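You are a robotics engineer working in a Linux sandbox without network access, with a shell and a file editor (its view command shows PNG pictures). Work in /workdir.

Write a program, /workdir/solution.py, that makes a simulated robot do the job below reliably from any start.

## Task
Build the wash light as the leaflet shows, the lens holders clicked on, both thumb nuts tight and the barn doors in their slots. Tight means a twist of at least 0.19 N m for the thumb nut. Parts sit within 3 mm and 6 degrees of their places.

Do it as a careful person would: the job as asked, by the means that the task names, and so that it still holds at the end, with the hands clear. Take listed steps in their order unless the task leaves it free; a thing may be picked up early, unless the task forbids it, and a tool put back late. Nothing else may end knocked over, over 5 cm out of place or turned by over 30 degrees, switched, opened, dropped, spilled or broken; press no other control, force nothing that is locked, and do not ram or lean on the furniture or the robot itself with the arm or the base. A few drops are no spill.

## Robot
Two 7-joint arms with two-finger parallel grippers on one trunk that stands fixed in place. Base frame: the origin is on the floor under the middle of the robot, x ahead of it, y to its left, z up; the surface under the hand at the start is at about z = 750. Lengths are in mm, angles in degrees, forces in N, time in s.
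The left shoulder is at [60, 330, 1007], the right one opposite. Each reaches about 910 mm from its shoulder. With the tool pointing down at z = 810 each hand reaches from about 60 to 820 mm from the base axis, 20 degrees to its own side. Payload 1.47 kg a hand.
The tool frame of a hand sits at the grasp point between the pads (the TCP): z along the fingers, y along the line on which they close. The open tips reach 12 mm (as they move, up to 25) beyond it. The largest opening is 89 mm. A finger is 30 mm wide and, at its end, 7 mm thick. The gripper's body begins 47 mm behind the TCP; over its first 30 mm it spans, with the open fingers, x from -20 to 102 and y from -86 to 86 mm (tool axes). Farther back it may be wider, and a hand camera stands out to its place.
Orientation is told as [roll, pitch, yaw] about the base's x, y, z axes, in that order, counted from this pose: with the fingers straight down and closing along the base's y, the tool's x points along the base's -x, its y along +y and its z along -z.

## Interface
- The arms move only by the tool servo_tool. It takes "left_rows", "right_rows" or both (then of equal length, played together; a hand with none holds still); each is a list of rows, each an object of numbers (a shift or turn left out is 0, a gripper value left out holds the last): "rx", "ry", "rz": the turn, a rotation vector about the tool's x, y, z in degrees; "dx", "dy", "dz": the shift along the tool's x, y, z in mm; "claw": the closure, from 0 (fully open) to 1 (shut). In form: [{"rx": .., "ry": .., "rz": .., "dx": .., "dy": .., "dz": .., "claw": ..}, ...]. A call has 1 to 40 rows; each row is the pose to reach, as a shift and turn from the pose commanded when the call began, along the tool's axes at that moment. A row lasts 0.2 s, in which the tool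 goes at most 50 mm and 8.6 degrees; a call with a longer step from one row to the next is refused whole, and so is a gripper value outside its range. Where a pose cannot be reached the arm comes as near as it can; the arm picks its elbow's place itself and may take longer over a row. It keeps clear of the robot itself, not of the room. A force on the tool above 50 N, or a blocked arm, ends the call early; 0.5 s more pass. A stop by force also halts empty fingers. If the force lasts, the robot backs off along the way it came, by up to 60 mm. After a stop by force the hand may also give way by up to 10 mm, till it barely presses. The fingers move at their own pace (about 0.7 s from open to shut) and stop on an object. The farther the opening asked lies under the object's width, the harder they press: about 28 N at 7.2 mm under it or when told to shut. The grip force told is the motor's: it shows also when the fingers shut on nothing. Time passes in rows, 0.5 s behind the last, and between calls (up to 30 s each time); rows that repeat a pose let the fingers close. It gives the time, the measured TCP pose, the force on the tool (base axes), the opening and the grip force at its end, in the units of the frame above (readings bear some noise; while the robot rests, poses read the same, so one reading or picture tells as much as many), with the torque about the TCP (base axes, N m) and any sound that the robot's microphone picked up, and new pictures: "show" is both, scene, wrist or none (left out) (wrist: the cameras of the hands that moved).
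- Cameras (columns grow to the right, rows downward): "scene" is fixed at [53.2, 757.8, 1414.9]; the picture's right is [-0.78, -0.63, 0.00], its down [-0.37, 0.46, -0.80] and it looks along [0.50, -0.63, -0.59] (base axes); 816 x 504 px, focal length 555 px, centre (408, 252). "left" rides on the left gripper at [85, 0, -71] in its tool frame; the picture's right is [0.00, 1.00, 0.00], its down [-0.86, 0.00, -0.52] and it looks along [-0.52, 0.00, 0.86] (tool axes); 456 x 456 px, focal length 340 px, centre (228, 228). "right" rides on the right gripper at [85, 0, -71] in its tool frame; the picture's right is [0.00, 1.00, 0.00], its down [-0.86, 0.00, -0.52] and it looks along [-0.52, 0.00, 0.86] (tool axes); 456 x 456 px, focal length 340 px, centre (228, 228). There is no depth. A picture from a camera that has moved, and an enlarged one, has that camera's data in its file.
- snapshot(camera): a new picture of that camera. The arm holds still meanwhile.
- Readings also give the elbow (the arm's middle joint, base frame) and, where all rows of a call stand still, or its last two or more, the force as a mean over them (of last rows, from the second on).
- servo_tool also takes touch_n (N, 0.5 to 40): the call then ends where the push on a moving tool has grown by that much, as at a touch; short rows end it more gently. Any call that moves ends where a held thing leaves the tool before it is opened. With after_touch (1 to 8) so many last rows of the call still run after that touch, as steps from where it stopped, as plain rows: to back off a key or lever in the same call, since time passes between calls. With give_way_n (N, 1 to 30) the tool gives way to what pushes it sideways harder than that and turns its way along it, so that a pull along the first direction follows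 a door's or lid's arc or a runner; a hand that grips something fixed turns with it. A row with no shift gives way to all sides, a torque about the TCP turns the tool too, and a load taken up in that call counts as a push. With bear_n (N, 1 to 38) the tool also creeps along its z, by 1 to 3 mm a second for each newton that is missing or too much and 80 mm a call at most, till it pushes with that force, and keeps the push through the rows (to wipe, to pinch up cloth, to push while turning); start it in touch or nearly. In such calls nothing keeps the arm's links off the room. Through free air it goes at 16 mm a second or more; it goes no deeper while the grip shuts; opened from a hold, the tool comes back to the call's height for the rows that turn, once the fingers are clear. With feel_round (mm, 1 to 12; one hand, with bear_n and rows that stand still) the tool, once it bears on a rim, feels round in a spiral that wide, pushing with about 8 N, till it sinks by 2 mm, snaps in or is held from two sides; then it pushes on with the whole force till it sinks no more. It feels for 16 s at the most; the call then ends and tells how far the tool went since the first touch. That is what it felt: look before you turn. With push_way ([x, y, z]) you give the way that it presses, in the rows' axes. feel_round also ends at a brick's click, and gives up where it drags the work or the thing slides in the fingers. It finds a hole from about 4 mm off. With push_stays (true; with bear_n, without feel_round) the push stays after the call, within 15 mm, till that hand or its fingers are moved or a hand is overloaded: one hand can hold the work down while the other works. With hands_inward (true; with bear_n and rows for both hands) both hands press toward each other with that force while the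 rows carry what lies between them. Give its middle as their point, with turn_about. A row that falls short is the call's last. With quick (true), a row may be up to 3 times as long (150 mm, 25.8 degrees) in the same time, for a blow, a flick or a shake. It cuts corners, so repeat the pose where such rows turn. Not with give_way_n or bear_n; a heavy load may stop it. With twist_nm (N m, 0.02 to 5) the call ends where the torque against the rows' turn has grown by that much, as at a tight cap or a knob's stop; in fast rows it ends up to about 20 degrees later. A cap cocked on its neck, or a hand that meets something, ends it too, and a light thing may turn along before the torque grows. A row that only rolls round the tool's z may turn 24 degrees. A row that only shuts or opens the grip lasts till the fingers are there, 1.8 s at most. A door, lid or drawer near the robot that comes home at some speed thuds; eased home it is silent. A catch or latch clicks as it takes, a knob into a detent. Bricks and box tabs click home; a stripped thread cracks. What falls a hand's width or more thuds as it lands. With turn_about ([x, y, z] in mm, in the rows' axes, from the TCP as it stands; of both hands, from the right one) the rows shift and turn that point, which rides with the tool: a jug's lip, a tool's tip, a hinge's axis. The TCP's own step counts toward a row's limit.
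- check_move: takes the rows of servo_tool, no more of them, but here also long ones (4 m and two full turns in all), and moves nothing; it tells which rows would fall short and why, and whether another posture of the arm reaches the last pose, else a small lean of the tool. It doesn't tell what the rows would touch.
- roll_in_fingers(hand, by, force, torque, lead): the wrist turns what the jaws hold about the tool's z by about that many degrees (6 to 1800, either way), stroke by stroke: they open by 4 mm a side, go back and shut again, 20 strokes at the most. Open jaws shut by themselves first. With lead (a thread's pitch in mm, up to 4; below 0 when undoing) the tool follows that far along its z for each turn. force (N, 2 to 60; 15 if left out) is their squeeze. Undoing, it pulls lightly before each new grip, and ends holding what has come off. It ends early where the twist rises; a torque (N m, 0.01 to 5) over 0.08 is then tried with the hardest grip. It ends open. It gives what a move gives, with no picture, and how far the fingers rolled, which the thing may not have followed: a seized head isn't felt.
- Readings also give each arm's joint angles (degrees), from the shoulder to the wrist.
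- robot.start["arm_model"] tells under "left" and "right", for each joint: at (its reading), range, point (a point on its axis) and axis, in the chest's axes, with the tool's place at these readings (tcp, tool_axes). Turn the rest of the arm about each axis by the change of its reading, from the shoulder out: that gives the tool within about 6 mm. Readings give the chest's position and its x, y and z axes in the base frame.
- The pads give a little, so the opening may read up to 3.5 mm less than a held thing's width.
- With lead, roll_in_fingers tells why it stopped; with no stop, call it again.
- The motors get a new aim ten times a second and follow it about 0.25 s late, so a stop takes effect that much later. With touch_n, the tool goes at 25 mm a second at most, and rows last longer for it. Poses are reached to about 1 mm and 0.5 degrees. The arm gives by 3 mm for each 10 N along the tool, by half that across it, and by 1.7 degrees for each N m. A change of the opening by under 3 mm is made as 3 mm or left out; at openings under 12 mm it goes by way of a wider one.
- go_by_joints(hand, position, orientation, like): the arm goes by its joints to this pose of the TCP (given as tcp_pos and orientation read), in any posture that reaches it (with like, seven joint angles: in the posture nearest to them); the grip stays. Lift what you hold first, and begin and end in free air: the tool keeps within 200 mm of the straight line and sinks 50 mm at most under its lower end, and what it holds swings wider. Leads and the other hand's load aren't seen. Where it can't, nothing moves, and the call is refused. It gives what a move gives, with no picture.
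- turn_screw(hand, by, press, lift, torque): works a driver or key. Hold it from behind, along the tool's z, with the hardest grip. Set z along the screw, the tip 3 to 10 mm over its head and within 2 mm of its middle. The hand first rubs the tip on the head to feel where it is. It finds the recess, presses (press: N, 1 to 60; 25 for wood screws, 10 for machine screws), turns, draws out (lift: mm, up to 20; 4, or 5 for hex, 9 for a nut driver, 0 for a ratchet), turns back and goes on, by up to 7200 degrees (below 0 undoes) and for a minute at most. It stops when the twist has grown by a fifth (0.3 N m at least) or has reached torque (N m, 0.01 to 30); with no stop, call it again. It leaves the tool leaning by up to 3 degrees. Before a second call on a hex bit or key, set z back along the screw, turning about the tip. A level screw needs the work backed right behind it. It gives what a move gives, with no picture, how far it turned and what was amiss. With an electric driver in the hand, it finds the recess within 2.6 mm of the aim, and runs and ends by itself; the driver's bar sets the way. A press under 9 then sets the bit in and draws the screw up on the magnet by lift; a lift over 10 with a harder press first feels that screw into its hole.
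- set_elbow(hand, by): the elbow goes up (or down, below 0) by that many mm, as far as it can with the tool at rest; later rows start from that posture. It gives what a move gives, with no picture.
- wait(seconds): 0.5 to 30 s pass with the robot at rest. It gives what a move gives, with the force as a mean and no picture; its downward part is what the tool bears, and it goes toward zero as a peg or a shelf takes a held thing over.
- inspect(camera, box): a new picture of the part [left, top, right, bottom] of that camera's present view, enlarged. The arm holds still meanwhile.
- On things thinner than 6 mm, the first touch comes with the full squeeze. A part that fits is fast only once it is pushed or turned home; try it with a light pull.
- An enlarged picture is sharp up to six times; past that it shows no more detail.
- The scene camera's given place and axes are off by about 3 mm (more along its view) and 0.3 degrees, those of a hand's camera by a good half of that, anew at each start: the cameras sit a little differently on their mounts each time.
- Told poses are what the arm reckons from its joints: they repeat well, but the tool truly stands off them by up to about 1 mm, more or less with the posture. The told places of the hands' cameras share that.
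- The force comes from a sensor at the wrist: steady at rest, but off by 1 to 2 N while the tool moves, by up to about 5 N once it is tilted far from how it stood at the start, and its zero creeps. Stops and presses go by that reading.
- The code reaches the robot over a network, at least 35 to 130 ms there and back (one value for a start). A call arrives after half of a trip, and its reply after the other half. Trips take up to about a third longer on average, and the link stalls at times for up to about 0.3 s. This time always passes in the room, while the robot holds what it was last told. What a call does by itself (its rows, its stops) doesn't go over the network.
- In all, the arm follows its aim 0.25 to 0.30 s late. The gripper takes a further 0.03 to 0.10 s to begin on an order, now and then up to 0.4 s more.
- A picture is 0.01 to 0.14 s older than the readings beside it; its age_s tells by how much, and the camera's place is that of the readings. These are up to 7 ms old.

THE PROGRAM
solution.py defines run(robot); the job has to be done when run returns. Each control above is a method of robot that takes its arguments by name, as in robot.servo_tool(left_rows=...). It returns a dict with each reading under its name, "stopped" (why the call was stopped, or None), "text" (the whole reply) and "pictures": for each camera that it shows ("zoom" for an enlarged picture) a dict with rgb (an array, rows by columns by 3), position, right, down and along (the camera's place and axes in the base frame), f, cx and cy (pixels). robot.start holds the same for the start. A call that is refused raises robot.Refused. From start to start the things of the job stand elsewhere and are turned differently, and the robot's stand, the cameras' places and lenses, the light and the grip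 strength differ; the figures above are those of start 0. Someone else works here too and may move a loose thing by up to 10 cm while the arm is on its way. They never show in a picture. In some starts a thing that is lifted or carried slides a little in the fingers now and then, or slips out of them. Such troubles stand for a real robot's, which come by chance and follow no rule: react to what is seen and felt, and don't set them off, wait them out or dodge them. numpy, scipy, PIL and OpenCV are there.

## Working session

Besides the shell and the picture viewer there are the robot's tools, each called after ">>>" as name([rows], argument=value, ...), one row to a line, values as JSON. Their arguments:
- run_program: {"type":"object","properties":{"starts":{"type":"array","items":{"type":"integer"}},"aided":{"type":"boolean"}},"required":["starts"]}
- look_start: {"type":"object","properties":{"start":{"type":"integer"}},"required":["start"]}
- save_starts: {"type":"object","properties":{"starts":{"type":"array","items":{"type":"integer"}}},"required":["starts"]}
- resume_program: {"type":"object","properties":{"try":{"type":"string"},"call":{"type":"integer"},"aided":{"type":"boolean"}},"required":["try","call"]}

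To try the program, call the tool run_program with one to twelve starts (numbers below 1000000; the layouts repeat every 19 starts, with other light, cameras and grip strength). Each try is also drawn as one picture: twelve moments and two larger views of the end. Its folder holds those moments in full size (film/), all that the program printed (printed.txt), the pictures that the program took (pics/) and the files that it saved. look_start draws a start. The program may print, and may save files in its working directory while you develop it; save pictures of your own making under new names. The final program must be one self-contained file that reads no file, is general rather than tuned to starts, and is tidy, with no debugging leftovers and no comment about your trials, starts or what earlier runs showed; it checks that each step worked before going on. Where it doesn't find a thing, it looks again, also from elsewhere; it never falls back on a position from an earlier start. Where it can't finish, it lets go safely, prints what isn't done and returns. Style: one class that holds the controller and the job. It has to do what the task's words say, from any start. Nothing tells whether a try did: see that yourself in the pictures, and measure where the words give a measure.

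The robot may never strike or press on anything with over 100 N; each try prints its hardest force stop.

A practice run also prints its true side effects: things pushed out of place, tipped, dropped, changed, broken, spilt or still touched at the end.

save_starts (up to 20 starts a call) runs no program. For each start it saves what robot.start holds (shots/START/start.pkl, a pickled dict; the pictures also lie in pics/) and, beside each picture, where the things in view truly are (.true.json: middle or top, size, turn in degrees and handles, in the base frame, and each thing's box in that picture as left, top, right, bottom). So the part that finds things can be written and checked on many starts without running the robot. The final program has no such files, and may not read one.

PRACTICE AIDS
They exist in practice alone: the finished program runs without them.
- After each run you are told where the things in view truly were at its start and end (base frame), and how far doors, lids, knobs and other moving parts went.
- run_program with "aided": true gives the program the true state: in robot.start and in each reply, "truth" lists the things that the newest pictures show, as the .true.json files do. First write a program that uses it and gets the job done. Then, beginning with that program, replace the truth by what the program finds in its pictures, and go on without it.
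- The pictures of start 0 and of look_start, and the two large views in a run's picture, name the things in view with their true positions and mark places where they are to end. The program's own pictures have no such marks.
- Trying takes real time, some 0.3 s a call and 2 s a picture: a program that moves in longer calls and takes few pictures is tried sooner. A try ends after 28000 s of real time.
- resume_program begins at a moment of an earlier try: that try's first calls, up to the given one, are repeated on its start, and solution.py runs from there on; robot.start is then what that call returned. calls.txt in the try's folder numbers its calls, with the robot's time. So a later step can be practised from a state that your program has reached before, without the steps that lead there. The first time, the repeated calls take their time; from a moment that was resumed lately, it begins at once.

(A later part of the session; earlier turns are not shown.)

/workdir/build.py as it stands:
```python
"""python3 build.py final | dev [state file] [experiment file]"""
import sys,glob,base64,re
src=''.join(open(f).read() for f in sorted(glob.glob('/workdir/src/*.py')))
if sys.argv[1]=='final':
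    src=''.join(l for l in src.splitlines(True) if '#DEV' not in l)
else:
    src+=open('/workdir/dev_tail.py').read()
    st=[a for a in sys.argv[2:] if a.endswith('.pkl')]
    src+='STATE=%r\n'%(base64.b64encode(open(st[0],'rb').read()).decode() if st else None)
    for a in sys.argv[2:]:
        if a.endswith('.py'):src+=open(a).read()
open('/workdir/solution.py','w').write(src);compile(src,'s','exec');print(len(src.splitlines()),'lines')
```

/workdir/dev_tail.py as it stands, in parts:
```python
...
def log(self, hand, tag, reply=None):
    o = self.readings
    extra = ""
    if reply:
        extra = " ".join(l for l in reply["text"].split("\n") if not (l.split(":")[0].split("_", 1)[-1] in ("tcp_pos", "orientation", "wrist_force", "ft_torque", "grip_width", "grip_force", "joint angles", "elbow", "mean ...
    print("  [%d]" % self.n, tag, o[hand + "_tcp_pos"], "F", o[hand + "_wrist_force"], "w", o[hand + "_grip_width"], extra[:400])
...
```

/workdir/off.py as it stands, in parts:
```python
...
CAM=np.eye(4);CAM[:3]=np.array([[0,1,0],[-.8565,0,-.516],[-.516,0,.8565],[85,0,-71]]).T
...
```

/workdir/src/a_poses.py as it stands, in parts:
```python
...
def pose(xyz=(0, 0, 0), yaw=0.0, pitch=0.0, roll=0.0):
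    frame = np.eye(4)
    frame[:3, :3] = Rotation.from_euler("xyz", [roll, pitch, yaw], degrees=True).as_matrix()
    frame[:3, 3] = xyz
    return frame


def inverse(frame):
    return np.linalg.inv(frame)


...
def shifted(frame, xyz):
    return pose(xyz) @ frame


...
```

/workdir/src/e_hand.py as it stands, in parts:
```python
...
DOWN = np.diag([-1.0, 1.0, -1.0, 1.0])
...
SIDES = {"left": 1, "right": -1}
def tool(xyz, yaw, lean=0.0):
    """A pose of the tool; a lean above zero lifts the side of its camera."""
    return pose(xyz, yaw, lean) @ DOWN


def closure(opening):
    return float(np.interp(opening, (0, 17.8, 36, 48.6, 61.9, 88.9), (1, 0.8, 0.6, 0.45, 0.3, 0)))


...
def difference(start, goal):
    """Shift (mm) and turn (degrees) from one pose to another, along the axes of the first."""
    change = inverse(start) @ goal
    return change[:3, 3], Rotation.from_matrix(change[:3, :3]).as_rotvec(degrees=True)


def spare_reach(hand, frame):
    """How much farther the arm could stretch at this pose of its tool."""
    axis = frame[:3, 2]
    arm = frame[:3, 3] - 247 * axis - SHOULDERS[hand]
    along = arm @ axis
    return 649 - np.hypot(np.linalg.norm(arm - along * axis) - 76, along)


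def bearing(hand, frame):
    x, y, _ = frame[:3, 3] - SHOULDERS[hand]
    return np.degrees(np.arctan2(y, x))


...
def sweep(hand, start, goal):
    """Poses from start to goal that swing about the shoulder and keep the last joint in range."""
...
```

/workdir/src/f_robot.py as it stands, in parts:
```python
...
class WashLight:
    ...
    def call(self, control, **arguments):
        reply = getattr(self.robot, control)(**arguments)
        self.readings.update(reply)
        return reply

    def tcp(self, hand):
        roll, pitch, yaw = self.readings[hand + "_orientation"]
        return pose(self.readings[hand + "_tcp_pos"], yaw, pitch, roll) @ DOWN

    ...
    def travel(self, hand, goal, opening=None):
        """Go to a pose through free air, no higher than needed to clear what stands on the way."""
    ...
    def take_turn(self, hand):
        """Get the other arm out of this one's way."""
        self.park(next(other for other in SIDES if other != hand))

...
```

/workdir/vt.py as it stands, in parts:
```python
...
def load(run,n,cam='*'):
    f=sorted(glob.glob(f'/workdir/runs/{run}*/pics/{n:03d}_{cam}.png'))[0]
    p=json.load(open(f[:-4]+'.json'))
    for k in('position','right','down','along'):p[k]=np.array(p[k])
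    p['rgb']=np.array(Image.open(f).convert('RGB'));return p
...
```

```bash
cd /workdir; cat src/g_job.py; cat off.py; cat lg.py
```

```text
    # ------------------------------------------------------------ picking a part up

    def spot(self, hand, thing):
        """Measure a loose thing from close by. If it has been moved, note where it is now."""
        kind, view = thing.kind, self.look(hand)
        if kind.turns is HALF_TURN:
            return self.spot_door(thing, view)
        found = measure(kind, thing.frame, [view], 3.0)
        print("  spot", found.x.round(1), round(found.support, 2), found.count)  #DEV
        if found.support > 0.65 and found.count > 25:
            thing.frame = found.frame
            return
        self.loose = [other for other in self.loose if other is not thing]
        raise Setback("it is not where it was")

    def spot_door(self, thing, view):
        doors = [(other.kind.model, other.frame) for other in self.loose if other.kind.turns is HALF_TURN]
        found = measure(RACK, self.rack, [view], 3.0, doors)
        print("  rack", found.x.round(1), round(found.support, 2), found.count)  #DEV
        if found.support < 0.5:
            raise Setback("the rack is not where it was")
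        for other in self.loose:
            if other.kind.turns is HALF_TURN:
                other.frame = found.frame @ inverse(self.rack) @ other.frame
        self.rack = found.frame

    def fetch(self, choice):
        hand, thing, kind = choice.hand, choice.thing, choice.thing.kind
        grip = pose(yaw=choice.turn) @ choice.grip
        self.take_turn(hand)
        self.travel(hand, shifted(thing.frame @ grip, (0, 0, self.LOOK)), kind.opening)
        self.spot(hand, thing)
        goal = thing.frame @ grip
        if self.move(hand, [shifted(goal, (0, 0, 35)), goal], 5.0, touch_n=6):
            self.rise(hand, self.LOOK)
            raise Setback("the fingers met something on their way down")
        self.set_fingers(hand, 0)
        self.log(hand, "grip")  #DEV
        self.loose = [other for other in self.loose if other is not thing]
        if abs(self.opening(hand) - kind.width) > min(3.0, 0.6 * kind.width):
            self.set_fingers(hand, kind.opening)
            self.rise(hand, self.LOOK)
            raise Setback("the fingers did not get it")
        frame = inverse(self.tcp(hand)) @ thing.frame
        frame[1, 3] = 0
        self.held = SimpleNamespace(hand=hand, kind=kind, frame=frame, width=self.opening(hand))
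        self.rise(hand, 25, 5.0)
        self.measure_held(self.look(hand))

    def measure_held(self, view):
        """Find how the part sits between the fingers."""
        held = self.held
        if held.kind.turns is HALF_TURN:
            return
        pivot = pose((0, 0, tip_depth(held.width) - 5))

        def place(x, _):
            return view.tcp @ pivot @ pose(x[:3], x[5], x[3], x[4]) @ inverse(pivot) @ held.frame

        spread = (1.0, 0.5, 0.7, 1.0, 0.5, 1.0) if held.kind is COVER else (1.0, 0.5, 0.5, 0.3, 0.01, 0.01)
        found = fit(held.kind.model, [view], place, spread, reach=5.0, gap=1.0)
        print("  held", found.x.round(2), round(found.support, 2), found.count)  #DEV
        held.frame = inverse(view.tcp) @ found.frame

    # ------------------------------------------------------------ putting a part in its place

    def measure_work(self, view):
        """Fit the housing with what is built on it; tells whether that worked."""
        model, screens = list(HOUSING.model), []
        for kind, seat in self.built:
            if kind is COVER:
                model, screens = raised(COVER.model, seat), []
            elif kind is HOLDER:
                model += raised(HOLDER.model, seat)
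            else:
                screens.append((kind.model, self.housing @ seat))
        if self.holds(view.hand):
            screens.append((self.held.kind.model, view.tcp @ self.held.frame))
        found = fit(model, [view], lambda x, _: nudged(self.housing, x),
                    (2.0, 2.0, 1.0, 1.0), screens, reach=7.0)
        print("  work", found.x.round(2), round(found.support, 2), found.count, found.error.round(2))  #DEV
        if found.support > 0.55 and found.count > 40:
            self.housing = found.frame
            return True
        return False

    def height_over(self, hand, seat):
        """How far the foot of the held part is above its seat."""
        return (self.tcp(hand) @ self.held.frame)[2, 3] - (self.housing @ seat)[2, 3]

    def downward(self, hand):
        return [float(value) for value in -self.tcp(hand)[2, :3]]

    def bear(self, hand, force, rows, **options):
        reply = self.play(hand, [{"dz": 0.0}] * rows, bear_n=force, push_way=self.downward(hand), **options)
        self.log(hand, "bear", reply)  #DEV
        return reply

    def install(self, choice, seat):
        hand, kind = choice.hand, self.held.kind
        seat = seat @ pose(yaw=choice.put - choice.turn)

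        def goal(height):
            return shifted(self.housing @ seat @ inverse(self.held.frame), (0, 0, height))

        self.travel(hand, goal(kind.entry + 12))
        view = self.look(hand)
        self.measure_held(view)
        if kind is not COVER and not self.measure_work(view):
            raise Setback("the housing is not where it was")
        self.move(hand, [goal(kind.entry + 4)], 4.0)
        depth = SPACER_DROP if kind is SPACER else -1.5
        self.move(hand, [goal(depth)], 1.5, touch_n=4)
        self.log(hand, "down %.1f off %s" % (self.height_over(hand, seat), (inverse(self.housing @ seat) @ self.tcp(hand) @ self.held.frame)[:2, 3].round(1)))  #DEV
        if kind is HOLDER:
            reply = self.bear(hand, 20, 12, give_way_n=2)
            if not reply.get("heard"):
                self.bear(hand, 20, 10, feel_round=3)
        elif kind is NUT:
            for _ in range(5):
                reply = self.call("roll_in_fingers", hand=hand, by=1800, lead=1.0, torque=0.3)
                self.log(hand, "roll %.1f" % self.height_over(hand, seat), reply)  #DEV
                if "rose" in reply["text"] or "tight" in reply["text"]:
                    break
        elif self.height_over(hand, seat) > depth + 4:
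            self.bear(hand, 8, 10, feel_round=3)
        print("  end %.1f" % self.height_over(hand, seat))  #DEV
        self.release(hand)
        self.rise(hand, 45)

    # ------------------------------------------------------------ the job

    def prepare(self):
        views = self.overview()
        self.housing = self.find_one(HOUSING, views)
        close = [view for hand in reversed(SIDES) for view in self.calibrate(hand)]
        for view in views + close:
            view.camera = view.told @ self.mounts[view.hand]
        self.housing = with_yoke(self.housing, close)
        self.take_stock(views)

    def build(self):
        if self.housing is None:
            self.prepare()
        while any(self.steps):
            step = next(step for step in self.steps if step)
            self.mark()  #DEV
            choices = [self.choose(kind, self.housing @ seat) for kind, seat in step]
            index = min(range(len(step)), key=lambda i: choices[i].score if choices[i] else 100)
            (kind, seat), choice = step[index], choices[index]
            print(len(self.built), kind.name, choice.hand, choice.thing.frame[:2, 3].round(), choice.lean, choice.turn, choice.put)  #DEV
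            if kind is COVER:
                self.take_turn(choice.hand)
                self.travel(choice.hand, shifted(self.housing @ seat @ pose(yaw=choice.put) @ choice.grip, (0, 0, 30)))
                self.measure_work(self.look(choice.hand))
            self.fetch(choice)
            self.install(choice, seat)
            self.built.append(step.pop(index))
            self.measure_work(self.look(choice.hand))


def run(robot):
    WashLight(robot).build()
import json,glob,pickle,os,time
from PIL import Image
src=''.join(open(f).read() for f in sorted(glob.glob('/workdir/src/*.py')))
exec(src)
np.set_printoptions(precision=2,suppress=True,linewidth=200)
CAM=np.eye(4);CAM[:3]=np.array([[0,1,0],[-.8565,0,-.516],[-.516,0,.8565],[85,0,-71]]).T
def lf(f,w=89,corr=np.eye(4)):
    p=json.load(open(f[:-4]+'.json'));cam=np.eye(4);cam[:3]=np.stack([p['right'],p['down'],p['along'],p['position']],1)
    rgb=np.array(Image.open(f).convert('RGB'))
    v=SimpleNamespace(camera=cam@corr,f=p['f'],centre=np.array([p['cx'],p['cy']]),rgb=rgb,smooth=cv2.GaussianBlur(rgb.astype(np.float32),(0,0),.6),colours=None)
    v.tcp=cam@inverse(CAM);v.bench=bench_colour(v.smooth);v.open=finger_mask(v,v.tcp,w)
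    if v.bench is None:v.bench=np.array([80,120,100.])
    return v
def lv(run,n,w=89,corr=np.eye(4)):
    return lf(sorted(glob.glob(f'/workdir/runs/{run}*/pics/{n:03d}_*.png'))[0],w,corr)
def resid(model,frame,view,blockers=(),gap=1.5):
    f=edge_profiles(model,frame,view,list(blockers),1.5,gap)
    if not f:return np.zeros((0,3)),np.zeros(0)
    o,w=edge_peaks(f)
    w=w*np.exp(-.5*(o/(.7*f.scale[:,None]))**2);i=w.argmax(1);k=np.arange(len(i));r=o[k,i]/f.scale;r[w[k,i]<.3]=np.nan
    return f.points,r
def draw(model,frame,view,k=2,blockers=(),im=None):
    if im is None:im=cv2.resize(view.rgb,None,fx=k,fy=k,interpolation=cv2.INTER_CUBIC)
    P,r=resid(model,frame,view,blockers)
    for p,e in zip(project(view,apply(frame,P))[0],r):cv2.circle(im,tuple(int(v) for v in p*k),1,(0,255,0) if abs(e)<.25 else (255,255,0) if abs(e)<.6 else (255,0,0),-1)
    return im
def truth(d):
    T=[]
    for t in pickle.load(open(d+'/truth.pkl','rb')):
        if not any(t['name']==u['name'] and apart(t['centre'],u['centre'])<3 for u in T):T.append(t)
    return T
def save(ims,name,cols):
    h=max(i.shape[0] for i in ims);w=max(i.shape[1] for i in ims);W=np.zeros((h*((len(ims)+cols-1)//cols),w*cols,3),np.uint8)
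    for k,i in enumerate(ims):W[k//cols*h:k//cols*h+i.shape[0],k%cols*w:k%cols*w+i.shape[1]]=i
    Image.fromarray(W).save('/workdir/pics/'+name+'.png')
class Replay:
    """feeds a logged run back to the program"""
    Refused=ValueError
    def __init__(s,d):
        s.d=glob.glob('/workdir/runs/'+d+'*')[0];s.log=pickle.load(open(s.d+'/log.pkl','rb'));s.i=0
        s.files=[f for f in sorted(glob.glob(s.d+'/pics/*.png')) if '/000_' not in f];s.k=0;s.start=s.log[0][3]
        n=sum(len(l[3]['pictures']) for l in s.log[1:]);s.files=s.files[len(s.files)-n:];s.pic={}
        for l in s.log[1:]:
            for c in l[3]['pictures']:s.pic[l[0]]=s.files[s.k];s.k+=1
    def reply(s,l):
        r=dict(l[3]);r['pictures']={c:dict(p,rgb=np.array(Image.open(s.pic[l[0]]).convert('RGB'))) for c,p in r['pictures'].items()};return r
    def at(s,n):return next(l for l in s.log if l[0]==n)
    def __getattr__(s,name):
        def f(**a):
            s.i+=1
            if s.i>=len(s.log) or s.log[s.i][1]!=name:raise SystemExit('replay ends at %d (%s)'%(s.i,name))
            return s.reply(s.log[s.i])
        return f
    def view(s,n,w):
        l=s.at(n);r=s.reply(l);[w.readings.update(m[3]) for m in s.log if m[0]<=n];h=l[2]['camera'];v=w.view(h,next(iter(r['pictures'].values())));v.rgb=next(iter(r['pictures'].values()))['rgb'];return v
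    def world(s,k):
        import zlib
        w=WashLight(s);t=pickle.loads(zlib.decompress(open(s.d+'/state_%02d.pkl'%k,'rb').read()));K={k.name:k for k in(HOUSING,COVER,RACK,HOLDER,LENS,SPACER,NUT,SHORT_DOOR,LONG_DOOR)}
        w.mounts,w.housing,w.rack,w.top,w.ground=t['mounts'],t['housing'],t['rack'],t['top'],t['ground'].astype(np.float32)
        w.loose=[thing_of(K[n],f) for n,f in t['loose']];w.built=[(K[n],f) for n,f in t['built']];w.steps=[[(K[n],f) for n,f in st] for st in t['steps']];return w
import sys,pickle,glob,numpy as np
from scipy.spatial.transform import Rotation as R
d=glob.glob('runs/'+sys.argv[1]+'*')[0];L=pickle.load(open(d+'/log.pkl','rb'));a,b=map(int,sys.argv[2:4])
for n,c,arg,r in L:
    if a<=n<=b and c!='start':
        h=arg.get('hand') or arg.get('camera') or [k for k in arg if k.endswith('rows')][0][:-5]
        rows=arg.get(h+'_rows',[]);o={k:v for k,v in arg.items() if not k.endswith('rows') and k not in('push_way','camera','hand')}
        if h+'_tcp_pos' not in r:print(n,c,h,r.get('clock'),r.get('heard') or '');continue
        print(n,c[:5],h[0],len(rows),[round(v,1) for v in rows[-1].values()] if rows else '',o or '',r[h+'_tcp_pos'],r[h+'_orientation'],'F',r[h+'_wrist_force'],'w',r[h+'_grip_width'],'t',r['clock'],(r['stopped'] or '')[:60],r.get('heard') or '')
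```

```bash
cd /workdir; ls runs; ls runs/011_start19 runs/011_start19/film; python3 lg.py 011_start19 36 100; cat runs/011_start19/printed.txt | head -80
```

```text
002_start0
003_start0
004_start0
005_start0
006_start0
007_start0
008_start19
008_start24
008_start30
009_start20
009_start21
009_start22
009_start23
009_start25
009_start26
009_start27
009_start28
009_start29
009_start31
009_start32
009_start33
010_start19
010_start27
011_start19
011_start27
runs/011_start19:
calls.txt
film
film.png
log.pkl
pics
printed.txt
solution.py
state_00.pkl
state_01.pkl
state_02.pkl
state_03.pkl
state_04.pkl

runs/011_start19/film:
00_0s.png
01_11s.png
02_32s.png
03_46s.png
04_64s.png
05_90s.png
06_109s.png
07_129s.png
08_148s.png
09_164s.png
10_196s.png
11_218s.png
36 servo r 1 [-0.1, -0.2, 2.0, -0.1, 0.2, -0.2]  [290.2, -559.8, 1039.8] [-0.1, -0.2, -109.7] F [-0.3, -0.1, 0.2] w 88.8 t 84.2  
37 servo l 25 [503.0, -10.0, 102.8, -0.1, 0.2, 100.1]  [471.6, 91.1, 936.5] [0.1, 0.1, 10.0] F [-0.2, -0.1, -0.3] w 88.8 t 89.8  
38 snapshot left None 
39 servo l 16 [-0.3, -0.0, -0.8, 0.2, -0.0, -89.9]  [471.7, 91.4, 937.6] [0.3, 0.0, 99.5] F [0.0, -0.4, -0.5] w 88.8 t 93.6  
40 snapshot left None 
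41 servo l 17 [0.3, -0.1, 0.3, 0.2, 0.2, -90.4]  [471.5, 90.9, 937.3] [0.2, 0.0, -169.7] F [0.1, -0.3, -0.4] w 88.8 t 97.7  
42 snapshot left None 
43 servo l 16 [0.4, -0.2, -0.0, 0.2, 0.2, -89.6]  [472.0, 91.2, 937.4] [0.2, 0.3, -80.5] F [-0.2, -0.2, -0.3] w 88.8 t 101.5  
44 snapshot left None 
45 servo l 18 [347.1, -33.7, 95.0, 0.2, -0.3, -5.5, 0.4]  [380.4, 427.7, 842.5] [-0.2, -0.4, -75.1] F [-0.1, -0.1, -0.2] w 54.0 t 109.1  
46 servo l 1 [0.5, 1.5, -1.6, -0.2, 0.4, -0.1]  [382.4, 428.6, 844.7] [0.2, 0.0, -74.6] F [0.0, 0.0, -0.2] w 54.0 t 109.9  
47 snapshot left None 
48 servo l 15 [0.4, -0.9, 65.6, 0.2, -0.0, 0.4] {'touch_n': 6} [380.7, 428.9, 778.6] [-0.2, 0.3, -75.1] F [0.1, -0.4, -0.1] w 54.0 t 113.5  
49 servo l 1 [1.0]  [380.8, 428.9, 778.8] [-0.2, 0.3, -75.1] F [-0.4, -0.5, 0.3] w 35.7 t 114.9  
50 servo l 6 [0.1, -0.1, -25.0, 0.0, 0.0, 0.0]  [380.6, 428.9, 804.0] [-0.2, 0.3, -75.1] F [0.0, -0.2, -0.7] w 35.7 t 116.7  
51 snapshot left None 
52 servo l 23 [-375.9, -32.6, -50.2, -0.6, 0.4, 114.9]  [446.0, 56.8, 852.4] [-0.1, 0.5, 169.9] F [0.0, -0.6, -0.1] w 35.7 t 122.0  
53 snapshot left None 
54 servo l 3 [-0.9, -1.5, 8.1, 0.1, -0.2, -0.1]  [446.1, 58.9, 844.0] [-0.2, 0.5, 170.0] F [0.1, 0.1, -0.4] w 35.7 t 123.3  
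55 servo l 7 [-0.7, 0.7, 10.2, 0.0, -0.2, -0.0] {'touch_n': 4} [445.8, 58.8, 838.5] [-0.4, 0.1, 170.5] F [0.2, 0.3, 0.0] w 35.7 t 125.1 stopped in row 6 (left hand): the force on the tool changed  
56 servo l 12 [0.0] {'bear_n': 20, 'give_way_n': 2} [446.6, 59.8, 832.1] [-0.2, 0.8, 170.3] F [-0.6, 0.3, 18.4] w 35.3 t 128.1  snap
57 servo l 1 [0.5]  [446.6, 59.8, 832.1] [-0.2, 0.8, 170.2] F [-0.2, -0.2, 0.0] w 42.0 t 129.5  
58 servo l 2 [0.6, -0.2, -45.0, 0.0, 0.0, 0.0]  [443.5, 62.8, 866.5] [-0.4, 0.4, 170.3] F [0.0, 0.0, -0.1] w 42.0 t 130.6  
59 snapshot left None 
60 servo l 21 [-15.2, -406.1, 25.1, -0.4, -0.4, 5.3, 0.4]  [497.5, 465.6, 843.7] [0.2, -0.2, 164.8] F [-0.2, -0.2, -0.2] w 54.0 t 136.0  
61 snapshot left None 
62 servo l 14 [-0.5, -0.0, 64.6, 0.2, 0.2, -0.2] {'touch_n': 6} [497.1, 465.4, 779.6] [-0.2, 0.0, 165.2] F [0.2, -0.2, 0.0] w 54.0 t 139.5  
63 servo l 1 [1.0]  [496.7, 465.4, 779.3] [-0.2, 0.0, 165.2] F [-0.1, -0.3, -0.3] w 35.3 t 140.6  
64 servo l 5 [-0.0, -0.1, -25.0, 0.0, -0.0, -0.0]  [497.5, 465.6, 804.4] [-0.3, 0.0, 165.2] F [0.0, -0.1, -0.2] w 35.3 t 142.2  
65 snapshot left None 
66 servo l 24 [108.6, 388.4, -50.5, -0.1, 0.6, 129.8]  [502.2, 62.2, 853.8] [-0.3, 0.1, 35.4] F [0.1, 0.1, -0.4] w 35.3 t 147.7  
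67 snapshot left None 
68 servo l 2 [-2.3, 1.2, 6.1, -0.1, -0.4, 0.1]  [503.8, 64.2, 847.9] [-0.1, -0.3, 35.3] F [-0.3, 0.0, -0.5] w 35.3 t 148.8  
69 servo l 8 [0.3, 0.4, 10.7, 0.1, -0.0, -0.1] {'touch_n': 4} [504.0, 64.9, 838.9] [-0.1, -0.3, 35.3] F [0.1, 0.0, 0.1] w 35.3 t 151.2 stopped in row 8 (left hand): the force on the tool changed  
70 servo l 12 [0.0] {'bear_n': 20, 'give_way_n': 2} [505.1, 66.0, 834.7] [-0.3, -0.3, 35.3] F [-0.1, 2.0, 18.8] w 35.3 t 154.2  snap
71 servo l 1 [0.5]  [505.0, 65.9, 834.7] [-0.3, -0.3, 35.3] F [0.2, -0.2, 0.1] w 41.2 t 155.6  
72 servo l 2 [-0.2, -0.2, -45.0, -0.0, -0.0, -0.0]  [502.5, 69.7, 869.0] [0.1, -0.2, 35.4] F [-0.1, 0.2, -0.3] w 41.2 t 156.6  
73 snapshot left None 
74 servo l 15 [-24.8, 225.6, 25.4, 0.1, 0.2, -24.6, 0.4]  [392.5, 267.3, 844.4] [0.3, 0.3, 59.9] F [-0.1, -0.1, -0.1] w 54.0 t 160.6  
75 snapshot left None 
76 servo l 15 [-0.8, 0.3, 65.3, 0.3, -0.3, -0.1] {'touch_n': 6} [392.5, 268.6, 778.7] [-0.1, -0.2, 59.9] F [-0.2, -0.2, -0.2] w 54.0 t 164.2  
77 servo l 1 [1.0]  [392.3, 268.9, 778.5] [-0.1, -0.2, 59.9] F [0.0, -0.4, -0.1] w 34.9 t 165.9  
78 servo l 6 [-0.1, -0.0, -25.0, -0.0, 0.0, -0.0]  [392.3, 268.6, 804.2] [-0.1, -0.1, 59.9] F [0.0, 0.0, -0.6] w 34.9 t 167.7  
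79 snapshot left None 
80 servo l 13 [107.5, -118.2, -47.7, -0.1, -0.2, -20.2]  [441.0, 116.1, 851.7] [-0.1, -0.3, 80.1] F [0.0, -0.2, -0.4] w 34.9 t 171.0  
81 snapshot left None 
82 servo l 2 [0.2, -0.1, 7.4, 0.0, 0.1, 0.0]  [440.9, 116.2, 843.6] [0.0, -0.3, 80.2] F [0.0, -0.1, -0.2] w 34.9 t 172.1  
83 servo l 7 [0.3, -0.2, 9.8, 0.1, 0.1, 0.1] {'touch_n': 4} [440.9, 115.9, 835.8] [0.0, -0.4, 80.1] F [0.0, 0.2, 0.4] w 34.9 t 174.3 stopped in row 7 (left hand): the force on the tool changed  
84 servo l 12 [0.0] {'bear_n': 20, 'give_way_n': 2} [441.0, 116.4, 834.4] [-0.1, -0.5, 80.2] F [-1.0, 1.6, 20.1] w 34.9 t 177.3  snap
85 servo l 1 [0.5]  [441.0, 116.4, 834.4] [-0.1, -0.5, 80.2] F [-0.2, -0.4, -0.1] w 40.7 t 179.1  
86 servo l 2 [-0.4, -0.1, -45.0, 0.0, -0.0, 0.0]  [438.0, 120.1, 870.7] [0.6, -0.4, 80.2] F [-0.1, 0.5, -0.1] w 40.7 t 180.1  
87 snapshot left None 
88 servo l 20 [-107.2, -142.5, 12.6, -0.5, 1.1, -132.2, 0.4]  [596.5, 199.7, 857.1] [0.0, -0.2, -147.7] F [-0.1, 0.0, -0.7] w 54.0 t 184.9  
89 servo l 18 [174.6, -49.3, 12.4, -0.2, 0.1, -117.7, 0.4]  [718.4, 335.1, 844.5] [-0.1, -0.3, -30.1] F [-0.1, -0.1, -0.6] w 54.0 t 189.1  
90 snapshot left None 
91 servo l 15 [-0.3, -0.9, 65.4, -0.1, 0.3, -0.1] {'touch_n': 6} [718.1, 334.3, 779.2] [-0.1, 0.2, -30.1] F [-0.2, -0.3, 0.1] w 54.0 t 192.8  
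92 servo l 1 [1.0]  [718.1, 334.4, 779.2] [-0.1, 0.2, -30.1] F [-0.4, -0.2, -0.2] w 34.9 t 194.5  
93 servo l 6 [0.1, -0.0, -25.0, 0.0, 0.0, 0.0]  [718.1, 334.3, 804.4] [0.0, 0.2, -30.1] F [-0.2, -0.2, -0.4] w 34.9 t 196.3  
94 snapshot left None 
95 servo l 20 [42.1, -218.0, -44.3, -0.4, 0.1, 131.4]  [572.0, 166.1, 847.6] [-0.3, 0.3, -161.1] F [0.1, -0.1, -0.4] w 34.9 t 201.0  
96 servo l 12 [-86.3, 19.1, -4.8, -0.5, 0.1, 58.8]  [496.6, 119.7, 851.3] [-0.1, 0.5, 140.1] F [-0.2, 0.0, -0.2] w 34.9 t 204.0  
97 snapshot left None 
98 servo l 3 [-0.7, -1.7, 8.1, 0.0, -0.2, -0.0]  [497.4, 121.7, 843.8] [-0.1, 0.6, 140.2] F [0.1, -0.3, -0.3] w 34.9 t 205.3  
99 servo l 8 [-0.1, 0.4, 11.2, -0.0, -0.3, 0.1] {'touch_n': 4} [498.6, 122.1, 838.3] [-0.1, 0.1, 140.2] F [-0.1, -0.1, -0.1] w 34.9 t 207.2 stopped in row 7 (left hand): the force on the tool changed  
100 servo l 12 [0.0] {'bear_n': 20, 'give_way_n': 2} [499.5, 122.7, 834.2] [0.0, 0.3, 140.2] F [0.1, 1.9, 19.6] w 34.9 t 210.2  snap
calib right [ 0.86  1.21  1.34  0.02 -0.72 -0.98  0.93 -0.08 -0.11  0.16] 1.0
calib left [-2.84 -1.09  0.08  0.05  1.41  1.94  1.99 -0.12 -0.17 -0.09] 1.0
stock [('n door', 576, -231), ('n door', 613, -216), ('n door', 650, -201), ('n door', 687, -186), ('cover', 599, 319), ('holder', 382, 429), ('holder', 497, 466), ('holder', 392, 268), ('holder', 718, 335), ('lens', 355, 82), ('lens', 398, -217), ('lens', 668, 54), ('lens', 453, -60), ('spacer', 376, -158), ('spacer', 427, -126), ('mb nut', 395, -76), ('mb nut', 292, 30)]
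mark 0 call 44 t 101.5
0 lens holder left [382. 429.] 0 285 255
  spot [-0.1  0.2] 0.85 84
  [49] grip [380.8, 428.9, 778.8] F [-0.4, -0.5, 0.3] w 35.7 
  held [-0.86 -1.64  0.48  0.02 -0.    0.  ] 0.97 85
  held [ 0.8   1.57  0.3   0.02 -0.   -0.  ] 0.52 44
  work [-0.09 -0.33 -0.39 -0.01] 1.0 202 [0.03 0.04 0.08 0.05]
  [55] down 3.2 off [-0.6  0.1] [445.8, 58.8, 838.5] F [0.2, 0.3, 0.0] w 35.7 
   [56] servo_tool stopped=None heard=snap
  [56] bear [446.6, 59.8, 832.1] F [-0.6, 0.3, 18.4] w 35.3 heard: snap
  end -3.2
  work [-0.1   0.09  0.21  0.03] 0.95 339 [0.03 0.03 0.07 0.04]
mark 1 call 59 t 130.6
1 lens holder left [497. 466.] 0 165 120
  spot [-0.4 -0.2] 1.0 99
  [63] grip [496.7, 465.4, 779.3] F [-0.1, -0.3, -0.3] w 35.3 
  held [-0.71  1.86  0.64 -0.02 -0.    0.  ] 0.95 82
  held [ 1.08 -1.66  3.    0.36  0.    0.  ] 0.91 77
  work [ 0.38  0.4  -0.13 -0.01] 0.94 265 [0.04 0.03 0.07 0.05]
  [69] down 0.2 off [-0.8  0.1] [504.0, 64.9, 838.9] F [0.1, 0.0, 0.1] w 35.3 
   [70] servo_tool stopped=None heard=snap
  [70] bear [505.1, 66.0, 834.7] F [-0.1, 2.0, 18.8] w 35.3 heard: snap
  end -4.0
  work [-0.13 -0.18 -0.1   0.05] 0.9 391 [0.03 0.03 0.07 0.05]
mark 2 call 73 t 156.6
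2 lens holder left [392. 268.] 0 60 165
  spot [ 0.  -0.1] 0.96 95
  [77] grip [392.3, 268.9, 778.5] F [0.0, -0.4, -0.1] w 34.9 
  held [-1.1   0.63  0.76  0.05 -0.    0.  ] 1.0 79
  held [-0.51  0.81  0.34 -0.05 -0.   -0.  ] 0.96 79
  work [-0.2   0.19  0.03 -0.  ] 0.95 261 [0.04 0.04 0.08 0.05]
  [83] down 0.5 off [-0.1  0.2] [440.9, 115.9, 835.8] F [0.0, 0.2, 0.4] w 34.9 
   [84] servo_tool stopped=None heard=snap
  [84] bear [441.0, 116.4, 834.4] F [-1.0, 1.6, 20.1] w 34.9 heard: snap
  end -0.9
  work [-0.3  -0.16 -0.3   0.03] 0.97 421 [0.03 0.04 0.08 0.04]
mark 3 call 87 t 180.1
3 lens holder left [718. 335.] 0 330 225
  spot [ 0.7 -0.8] 0.99 98
  [92] grip [718.1, 334.4, 779.2] F [-0.4, -0.2, -0.2] w 34.9 
  held [-0.18 -1.91  0.28 -0.03  0.    0.  ] 0.91 77
  held [ 0.4   1.28 -0.79 -0.07 -0.   -0.  ] 0.47 38
  work [0.2  0.11 0.07 0.03] 0.94 307 [0.04 0.04 0.08 0.04]
  [99] down 4.2 off [-1.2 -1. ] [498.6, 122.1, 838.3] F [-0.1, -0.1, -0.1] w 34.9 
   [100] servo_tool stopped=None heard=snap
  [100] bear [499.5, 122.7, 834.2] F [0.1, 1.9, 19.6] w 34.9 heard: snap
  end 0.1
  work [-0.14 -0.04 -0.1   0.01] 0.95 470 [0.04 0.03 0.07 0.04]
mark 4 call 103 t 212.6
4 lens left [ 398. -217.] 0 135 255
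Traceback (most recent call last):
  File "solution.py", line 1113, in run
    EXPERIMENT(w)
    ~~~~~~~~~~^^^
  File "solution.py", line 1118, in EXPERIMENT
    w.build()
    ~~~~~~~^^
  File "solution.py", line 1055, in build
    self.fetch(choice)
    ~~~~~~~~~~^^^^^^^^
  File "solution.py", line 930, in fetch
    self.travel(hand, shifted(thing.frame @ grip, (0, 0, self.LOOK)), kind.opening)
    ~~~~~~~~~~~^^^^^^^^^^^^^^^^^^^^^^^^^^^^^^^^^^^^^^^^^^^^^^^^^^^^^^^^^^^^^^^^^^^^
  File "solution.py", line 727, in travel
    raise Setback("the arm does not get there")
<run_path>.Setback: the arm does not get there
```

View /workdir/start0/pics/000_scene.png

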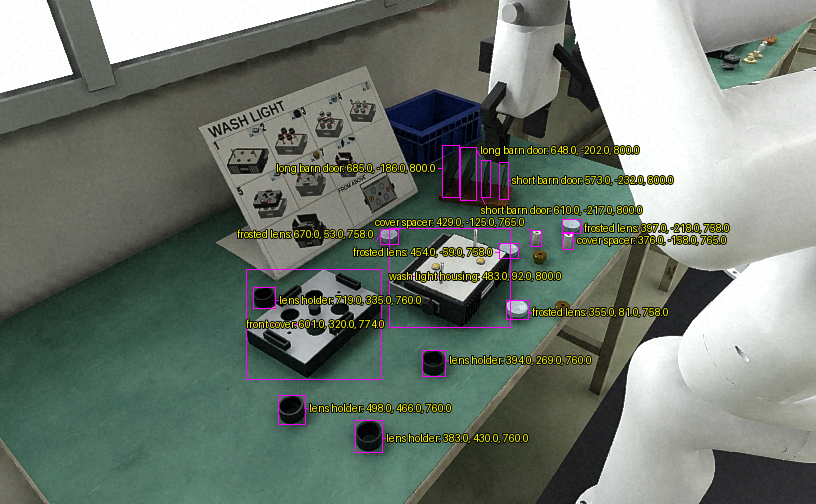

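```bash
cd /workdir; cat > t5.py <<'E'
from off import *
import sys
L=pickle.load(open(glob.glob('runs/'+sys.argv[1]+'*')[0]+'/log.pkl','rb'))
rd={}
def T(r,h):
    ro,p,y=r[h+'_orientation'];return pose(r[h+'_tcp_pos'],y,p,ro)@DOWN
cmd={}
for n,c,a,r in L:
    prev=dict(rd)
    rd.update(r)
    for h,p in (r.get('pictures') or {}).items():
        if h=='scene':continue
        cam=np.eye(4);cam[:3]=np.stack([p['right'],p['down'],p['along'],p['position']],1)
        t=cam@inverse(CAM)
        s,tu=difference(T(rd,h),t)
        print(n,h,'cam-vs-reading (tool axes)',s.round(1),tu.round(2),'base',(t[:3,3]-T(rd,h)[:3,3]).round(1), p.get('age_s'))
print(L[38][3].keys(),L[38][3]['text'],L[38][3]['pictures'])
print(L[39][3]['text'])
E
python3 t5.py 011_start19
```

```text
0 right cam-vs-reading (tool axes) [ 0.8  0.1 -0.4] [-0.02 -0.11 -0.03] base [-0.8  0.1  0.4] 0.037
0 left cam-vs-reading (tool axes) [ 1.6 -1.3  0.8] [ 0.03 -0.11 -0.05] base [-1.6 -1.3 -0.8] 0.026
3 left cam-vs-reading (tool axes) [ 1.6 -1.   0.8] [ 0.01 -0.14 -0.07] base [-1.4 -1.3 -0.8] 0.05
5 left cam-vs-reading (tool axes) [ 1.6 -1.1  1. ] [-0.02 -0.11 -0.07] base [-1.4 -1.3 -1. ] 0.031
8 left cam-vs-reading (tool axes) [-1.6  1.5  0.6] [ 0.03 -0.07 -0.04] base [-1.7 -1.1 -1.1] 0.026
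10 left cam-vs-reading (tool axes) [1.9 0.7 0.8] [-0.02 -0.1  -0.  ] base [-1.6 -1.3 -0.8] 0.038
12 left cam-vs-reading (tool axes) [1.6 1.2 1. ] [-0.02 -0.04 -0.04] base [-1.7 -1.1 -1. ] 0.019
16 right cam-vs-reading (tool axes) [ 1.  -0.1 -0.5] [-0.03 -0.13 -0.05] base [-1.   0.1  0.5] 0.049
18 right cam-vs-reading (tool axes) [ 0.7 -0.1 -0.2] [ 0.05 -0.13 -0.07] base [-0.7 -0.   0.2] 0.04
21 right cam-vs-reading (tool axes) [-0.6 -0.2 -0.3] [ 0.05 -0.07 -0.06] base [-0.7  0.   0.1] 0.031
23 right cam-vs-reading (tool axes) [ 0.1 -0.8 -0.3] [-0.03 -0.1   0.01] base [-0.8 -0.3  0.3] 0.044
25 right cam-vs-reading (tool axes) [ 0.1 -0.6 -0.3] [-0.05 -0.06 -0.04] base [-0.6 -0.2  0.3] 0.025
27 right cam-vs-reading (tool axes) [ 0.9 -0.3 -0.3] [ 0.03 -0.12 -0.03] base [-1.  -0.2  0.3] 0.023
29 right cam-vs-reading (tool axes) [ 0.  -0.8 -0.3] [-0.07 -0.11 -0.06] base [-0.8  0.1  0.3] 0.025
31 right cam-vs-reading (tool axes) [-0.8  0.2 -0.2] [ 0.04  0.   -0.04] base [-0.8 -0.1  0.2] 0.039
33 right cam-vs-reading (tool axes) [-0.   1.  -0.3] [-0.01 -0.13 -0.04] base [-1.   0.1  0.3] 0.052
38 left cam-vs-reading (tool axes) [ 1.9 -0.8  0.8] [-0.02 -0.07 -0.05] base [-1.8 -1.1 -0.8] 0.038
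40 left cam-vs-reading (tool axes) [1.  1.8 0.9] [ 0.07 -0.05 -0.07] base [-1.6 -1.3 -0.9] 0.042
42 left cam-vs-reading (tool axes) [-1.9  1.2  1. ] [ 0.03 -0.02  0.01] base [-1.6 -1.5 -1. ] 0.044
44 left cam-vs-reading (tool axes) [-1.1 -1.9  0.9] [-0.02 -0.12 -0.06] base [-1.7 -1.4 -1. ] 0.048
47 left cam-vs-reading (tool axes) [-0.8 -1.9  1. ] [-0.04 -0.1  -0.04] base [-1.7 -1.3 -1. ] 0.036
51 left cam-vs-reading (tool axes) [-0.9 -1.8  0.9] [-0.06 -0.07 -0.07] base [-1.5 -1.3 -0.9] 0.033
53 left cam-vs-reading (tool axes) [-1.4  1.8  1.2] [ 0.04 -0.08 -0.06] base [-1.7 -1.5 -1.2] 0.028
59 left cam-vs-reading (tool axes) [-1.4  1.7  0.6] [ 0.03 -0.06 -0.  ] base [-1.7 -1.4 -0.6] 0.032
61 left cam-vs-reading (tool axes) [-1.2  1.7  0.7] [ 0.02 -0.01 -0.02] base [-1.6 -1.3 -0.7] 0.04
65 left cam-vs-reading (tool axes) [-1.2  1.8  1.1] [-0.01 -0.06 -0.08] base [-1.6 -1.4 -1.1] 0.042
67 left cam-vs-reading (tool axes) [1.7 0.1 1. ] [ 0.03 -0.04 -0.05] base [-1.5 -0.9 -1. ] 0.036
73 left cam-vs-reading (tool axes) [ 2.3 -0.2  1. ] [ 0.02 -0.09  0.  ] base [-1.8 -1.5 -1. ] 0.046
75 left cam-vs-reading (tool axes) [1.9 0.7 0.9] [-0.   -0.09 -0.05] base [-1.6 -1.3 -0.9] 0.032
79 left cam-vs-reading (tool axes) [1.8 0.6 0.9] [ 0.01 -0.11 -0.04] base [-1.5 -1.3 -0.9] 0.034
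81 left cam-vs-reading (tool axes) [1.4 1.4 1.1] [-0.01 -0.13 -0.09] base [-1.6 -1.1 -1.1] 0.046
87 left cam-vs-reading (tool axes) [1.6 1.4 1.3] [-0.07 -0.07 -0.02] base [-1.7 -1.3 -1.3] 0.045
90 left cam-vs-reading (tool axes) [ 0.8 -2.   0.8] [-0.03 -0.08 -0.06] base [-1.6 -1.4 -0.8] 0.034
94 left cam-vs-reading (tool axes) [ 0.7 -1.9  1. ] [ 0.02 -0.1  -0.07] base [-1.5 -1.3 -1. ] 0.036
97 left cam-vs-reading (tool axes) [-0.2  2.1  0.7] [-0.01  0.   -0.08] base [-1.5 -1.5 -0.8] 0.047
103 left cam-vs-reading (tool axes) [-0.4  2.   0.9] [ 0.04 -0.1   0.01] base [-1.6 -1.3 -0.9] 0.027
dict_keys(['stopped', 'text', 'taken', 'truth', 'pictures']) taken {'left': {'position': array([ 386.2,   75. , 1006.8]), 'right': array([-0.17,  0.98,  0.  ]), 'down': array([0.84, 0.15, 0.52]), 'along': array([ 0.51,  0.09, -0.86]), 'f': 340.0, 'cx': 228.0, 'cy': 228.0, 'age_s': 0.038}}
clock: 93.6
left_tcp_pos: [471.7, 91.4, 937.6]
left_orientation: [0.3, 0.0, 99.5]
left_wrist_force: [0.0, -0.4, -0.5]
left_mean force: [-0.12, -0.12, -0.44]
left_ft_torque: [0.07, 0.01, 0.01]
left_grip_width: 88.8
left_grip_force: 0.1
left_joint angles: [136.8, -12.0, -103.2, 118.0, -13.3, 60.1, -40.4]
left_elbow: [148.0, 341.9, 1290.9]
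right_tcp_pos: [289.7, -559.5, 1039.5]
right_orientation: [-0.1, -0.2, -109.7]
right_wrist_force: [0.0, -0.4, 0.5]
right_mean force: [-0.01, -0.18, 0.2]
right_ft_torque: [0.05, 0.0, 0.0]
right_grip_width: 88.8
right_grip_force: 0.0
right_joint angles: [40.4, -66.6, -48.7, 128.3, -45.2, 103.4, -67.3]
right_elbow: [-108.8, -525.0, 1155.0]
left joints allow a turn about the tool's z of: [160.0, -220.0]
chest position: [-0.1, 0.0, 1007.0]
chest axes: [[1.0, 0.0, 0.0], [0.0, 1.0, 0.0], [0.0, 0.0, 1.0]]
```

```bash
cd /workdir; cat > e1.py <<'E'
def EXPERIMENT(w):
    h="left"
    w.n=55
    def p(tag,r): w.log(h,tag,r)
    r=w.call("servo_tool",left_rows=[{"dz":0.0}]*8,bear_n=19,give_way_n=2);p("bear",r)
    r=w.call("wait",seconds=0.5);p("wait",r)
    r=w.call("servo_tool",left_rows=[{"claw":closure(44)}]);p("open",r)
    r=w.call("servo_tool",left_rows=[{"dz":0.0}]*3);p("still",r)
    for i in range(3):
        r=w.call("servo_tool",left_rows=[{"dz":-1.0},{"dz":-2.0}]);p("up2",r)
    for i in range(2):
        r=w.call("servo_tool",left_rows=[{"dz":-5.0},{"dz":-10.0}]);p("up10",r)
    for i in range(2):
        r=w.call("servo_tool",left_rows=[{"dz":-22.5},{"dz":-45.0}]);p("up45",r)
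        r=w.call("wait",seconds=0.5);p("wait",r)
    r=w.call("servo_tool",left_rows=[{"dz":22.5},{"dz":45.0}]);p("down45",r)
    r=w.call("wait",seconds=0.5);p("wait",r)
    r=w.call("servo_tool",left_rows=[{"dz":-22.5},{"dz":-45.0},{"dz":-45.0},{"dz":-45.0}]);p("up45 still",r)
    r=w.call("wait",seconds=0.5);p("wait",r)
E
python3 build.py dev runs/011_start19/state_00.pkl e1.py; sed -n 50,62p runs/011_start19/calls.txt | cut -c1-200
```

```text
1138 lines
50 116.7 s servo_tool
51 116.7 s snapshot
52 122.0 s servo_tool
53 122.0 s snapshot
54 123.3 s servo_tool
55 125.1 s servo_tool
56 128.1 s servo_tool
57 129.5 s servo_tool
58 130.6 s servo_tool
59 130.6 s snapshot
60 136.0 s servo_tool
61 136.1 s snapshot
62 139.5 s servo_tool
```

>>> resume_program(try="011_start19", call=55, aided=true)

```text
start 19: the program ran to its end; ended at 145 s after 17 calls; force stops 0; side effects: none; picture: runs/012_start19/film.png
truly, at the start (base frame, mm): wash light housing middle [483.0, 92.0, 800.0], turned -85.0 degrees; frosted lens middle [355.0, 81.0, 758.0], turned -22.0 degrees; frosted lens middle [397.0, -218.0, 758.0], turned 162.0 degrees; frosted lens middle [670.0, 52.0, 758.0], turned 176.0 degrees; frosted lens middle [454.0, -59.0, 758.0], turned -159.0 degrees; front cover middle [601.0, 320.0, 774.0], turned 94.0 degrees; cover spacer middle [429.0, -125.0, 765.0], turned -96.0 degrees; cover spacer middle [376.0, -158.0, 765.0], turned -136.0 degrees; long barn door middle [685.0, -187.0, 800.0], turned -68.0 degrees; long barn door middle [648.0, -202.0, 800.0], turned -68.0 degrees; short barn door middle [610.0, -217.0, 800.0], turned -68.0 degrees; short barn door middle [573.0, -232.0, 800.0], turned -68.0 degrees; lens holder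 middle [719.0, 335.0, 760.0], turned -72.0 degrees; lens holder middle [499.0, 466.0, 760.0], turned -122.0 degrees; lens holder middle [394.0, 269.0, 760.0], turned 105.0 degrees; lens holder middle [383.0, 430.0, 760.0], turned -67.0 degrees
truly, at the end (base frame, mm): wash light housing middle [483.0, 92.0, 800.0], turned -85.0 degrees; frosted lens middle [355.0, 81.0, 758.0], turned -22.0 degrees; frosted lens middle [670.0, 52.0, 758.0], turned 176.0 degrees; frosted lens middle [454.0, -59.0, 758.0], turned -159.0 degrees; front cover middle [601.0, 320.0, 774.0], turned 94.0 degrees; cover spacer middle [429.0, -125.0, 765.0], turned -96.0 degrees; cover spacer middle [376.0, -158.0, 765.0], turned -136.0 degrees; long barn door middle [685.0, -187.0, 800.0], turned -68.0 degrees; long barn door middle [648.0, -202.0, 800.0], turned -68.0 degrees; short barn door middle [610.0, -217.0, 800.0], turned -68.0 degrees; short barn door middle [573.0, -232.0, 800.0], turned -68.0 degrees; lens holder middle [719.0, 335.0, 760.0], turned -72.0 degrees; lens holder middle [499.0, 466.0, 760.0], turned -122.0 degrees; lens holder middle [394.0, 269.0, 760.0], turned 105.0 degrees; lens holder middle [446.0, 60.0, 816.0], turned -180.0 degrees; thumb nut middle [394.0, -76.0, 760.0], turned -45.0 degrees
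   [56] servo_tool stopped=None heard=snap
  [56] bear [446.3, 59.9, 833.7] F [-0.4, 2.1, 17.6] w 35.3 heard: snap
  [57] wait [446.3, 59.9, 833.6] F [-0.4, 2.0, 17.7] w 35.3 
  [58] open [446.3, 59.9, 833.6] F [-0.2, 0.1, -0.1] w 44.3 
  [59] still [446.3, 60.0, 833.7] F [-0.1, 0.1, -0.2] w 44.3 
  [60] up2 [444.9, 61.0, 829.6] F [1.0, -0.9, 5.5] w 43.7 
  [61] up2 [444.4, 61.5, 829.8] F [0.7, -0.4, 1.9] w 43.7 
  [62] up2 [443.3, 62.0, 829.6] F [0.0, -0.2, 0.6] w 43.7 
  [63] up10 [443.5, 61.9, 840.2] F [0.0, -0.1, -0.4] w 43.7 
  [64] up10 [443.7, 62.1, 850.2] F [-0.2, 0.2, -0.2] w 43.7 
  [65] up45 [444.5, 61.6, 895.9] F [-0.1, 0.0, -0.6] w 43.7 
  [66] wait [444.3, 61.6, 895.6] F [-0.2, -0.2, -0.2] w 43.7 
  [67] up45 [443.8, 61.3, 939.5] F [0.0, 0.0, -0.2] w 43.7 
  [68] wait [443.9, 61.4, 940.7] F [0.3, 0.0, -0.4] w 43.7 
  [69] down45 [443.1, 61.3, 894.9] F [-0.1, -0.4, 0.0] w 43.7 
  [70] wait [443.5, 61.8, 895.2] F [0.0, -0.1, 0.2] w 43.7 
  [71] up45 still [444.0, 61.2, 939.9] F [-0.2, -0.1, -0.3] w 43.7 
  [72] wait [444.0, 61.2, 939.8] F [-0.2, -0.2, -0.5] w 43.7
```

```bash
cd /workdir; cat > e1.py <<'E'
def EXPERIMENT(w):
    h="left"
    w.n=55
    def p(tag,r): w.log(h,tag,r)
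    r=w.call("servo_tool",left_rows=[{"dz":0.0}]*8,bear_n=19,give_way_n=2);p("bear",r)
    r=w.call("servo_tool",left_rows=[{"dz":0.0}]*6,bear_n=1.5,give_way_n=1);p("ease",r)
    r=w.call("servo_tool",left_rows=[{"claw":closure(44)}]);p("open",r)
    for i in range(2):
        r=w.call("servo_tool",left_rows=[{"dz":-1.0},{"dz":-2.0}]);p("up2",r)
    r=w.call("servo_tool",left_rows=[{"dz":-30},{"dz":-60.0},{"dz":-90.0}]);p("up",r)
    out=open("reach.txt","w")
    for hand in SIDES:
      s=SIDES[hand]
      if hand=="right":
          w.parked=set();w.take_turn(hand);w.travel(hand,tool((470,-90,930),180))
      for z in (780,900):
        for x in range(250,700,50):
            line=""
            for y in range(100,-350,-50):
                g=tool((x,s*y,z),0);g=tool((x,s*y,z),bearing(hand,g)+180)
                if spare_reach(hand,g)<0: line+="  - ";continue
                path=sweep(hand,w.tcp(hand),shifted(g,(0,0,900-z)))[1:]+[g]
                rows=[dict(zip(("dx","dy","dz","rx","ry","rz"),map(float,np.r_[difference(w.tcp(hand),q)]))) for q in path]
                r=w.call("check_move",**{hand+"_rows":rows})
                out.write("%s %d %d %d %s\n"%(hand,x,y,z,r["text"]))
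                line+=" ok " if "short" not in r["text"] else " XX "
            print(hand[0],z,x,line)
E
python3 build.py dev runs/011_start19/state_00.pkl e1.py
```

```text
1146 lines
```

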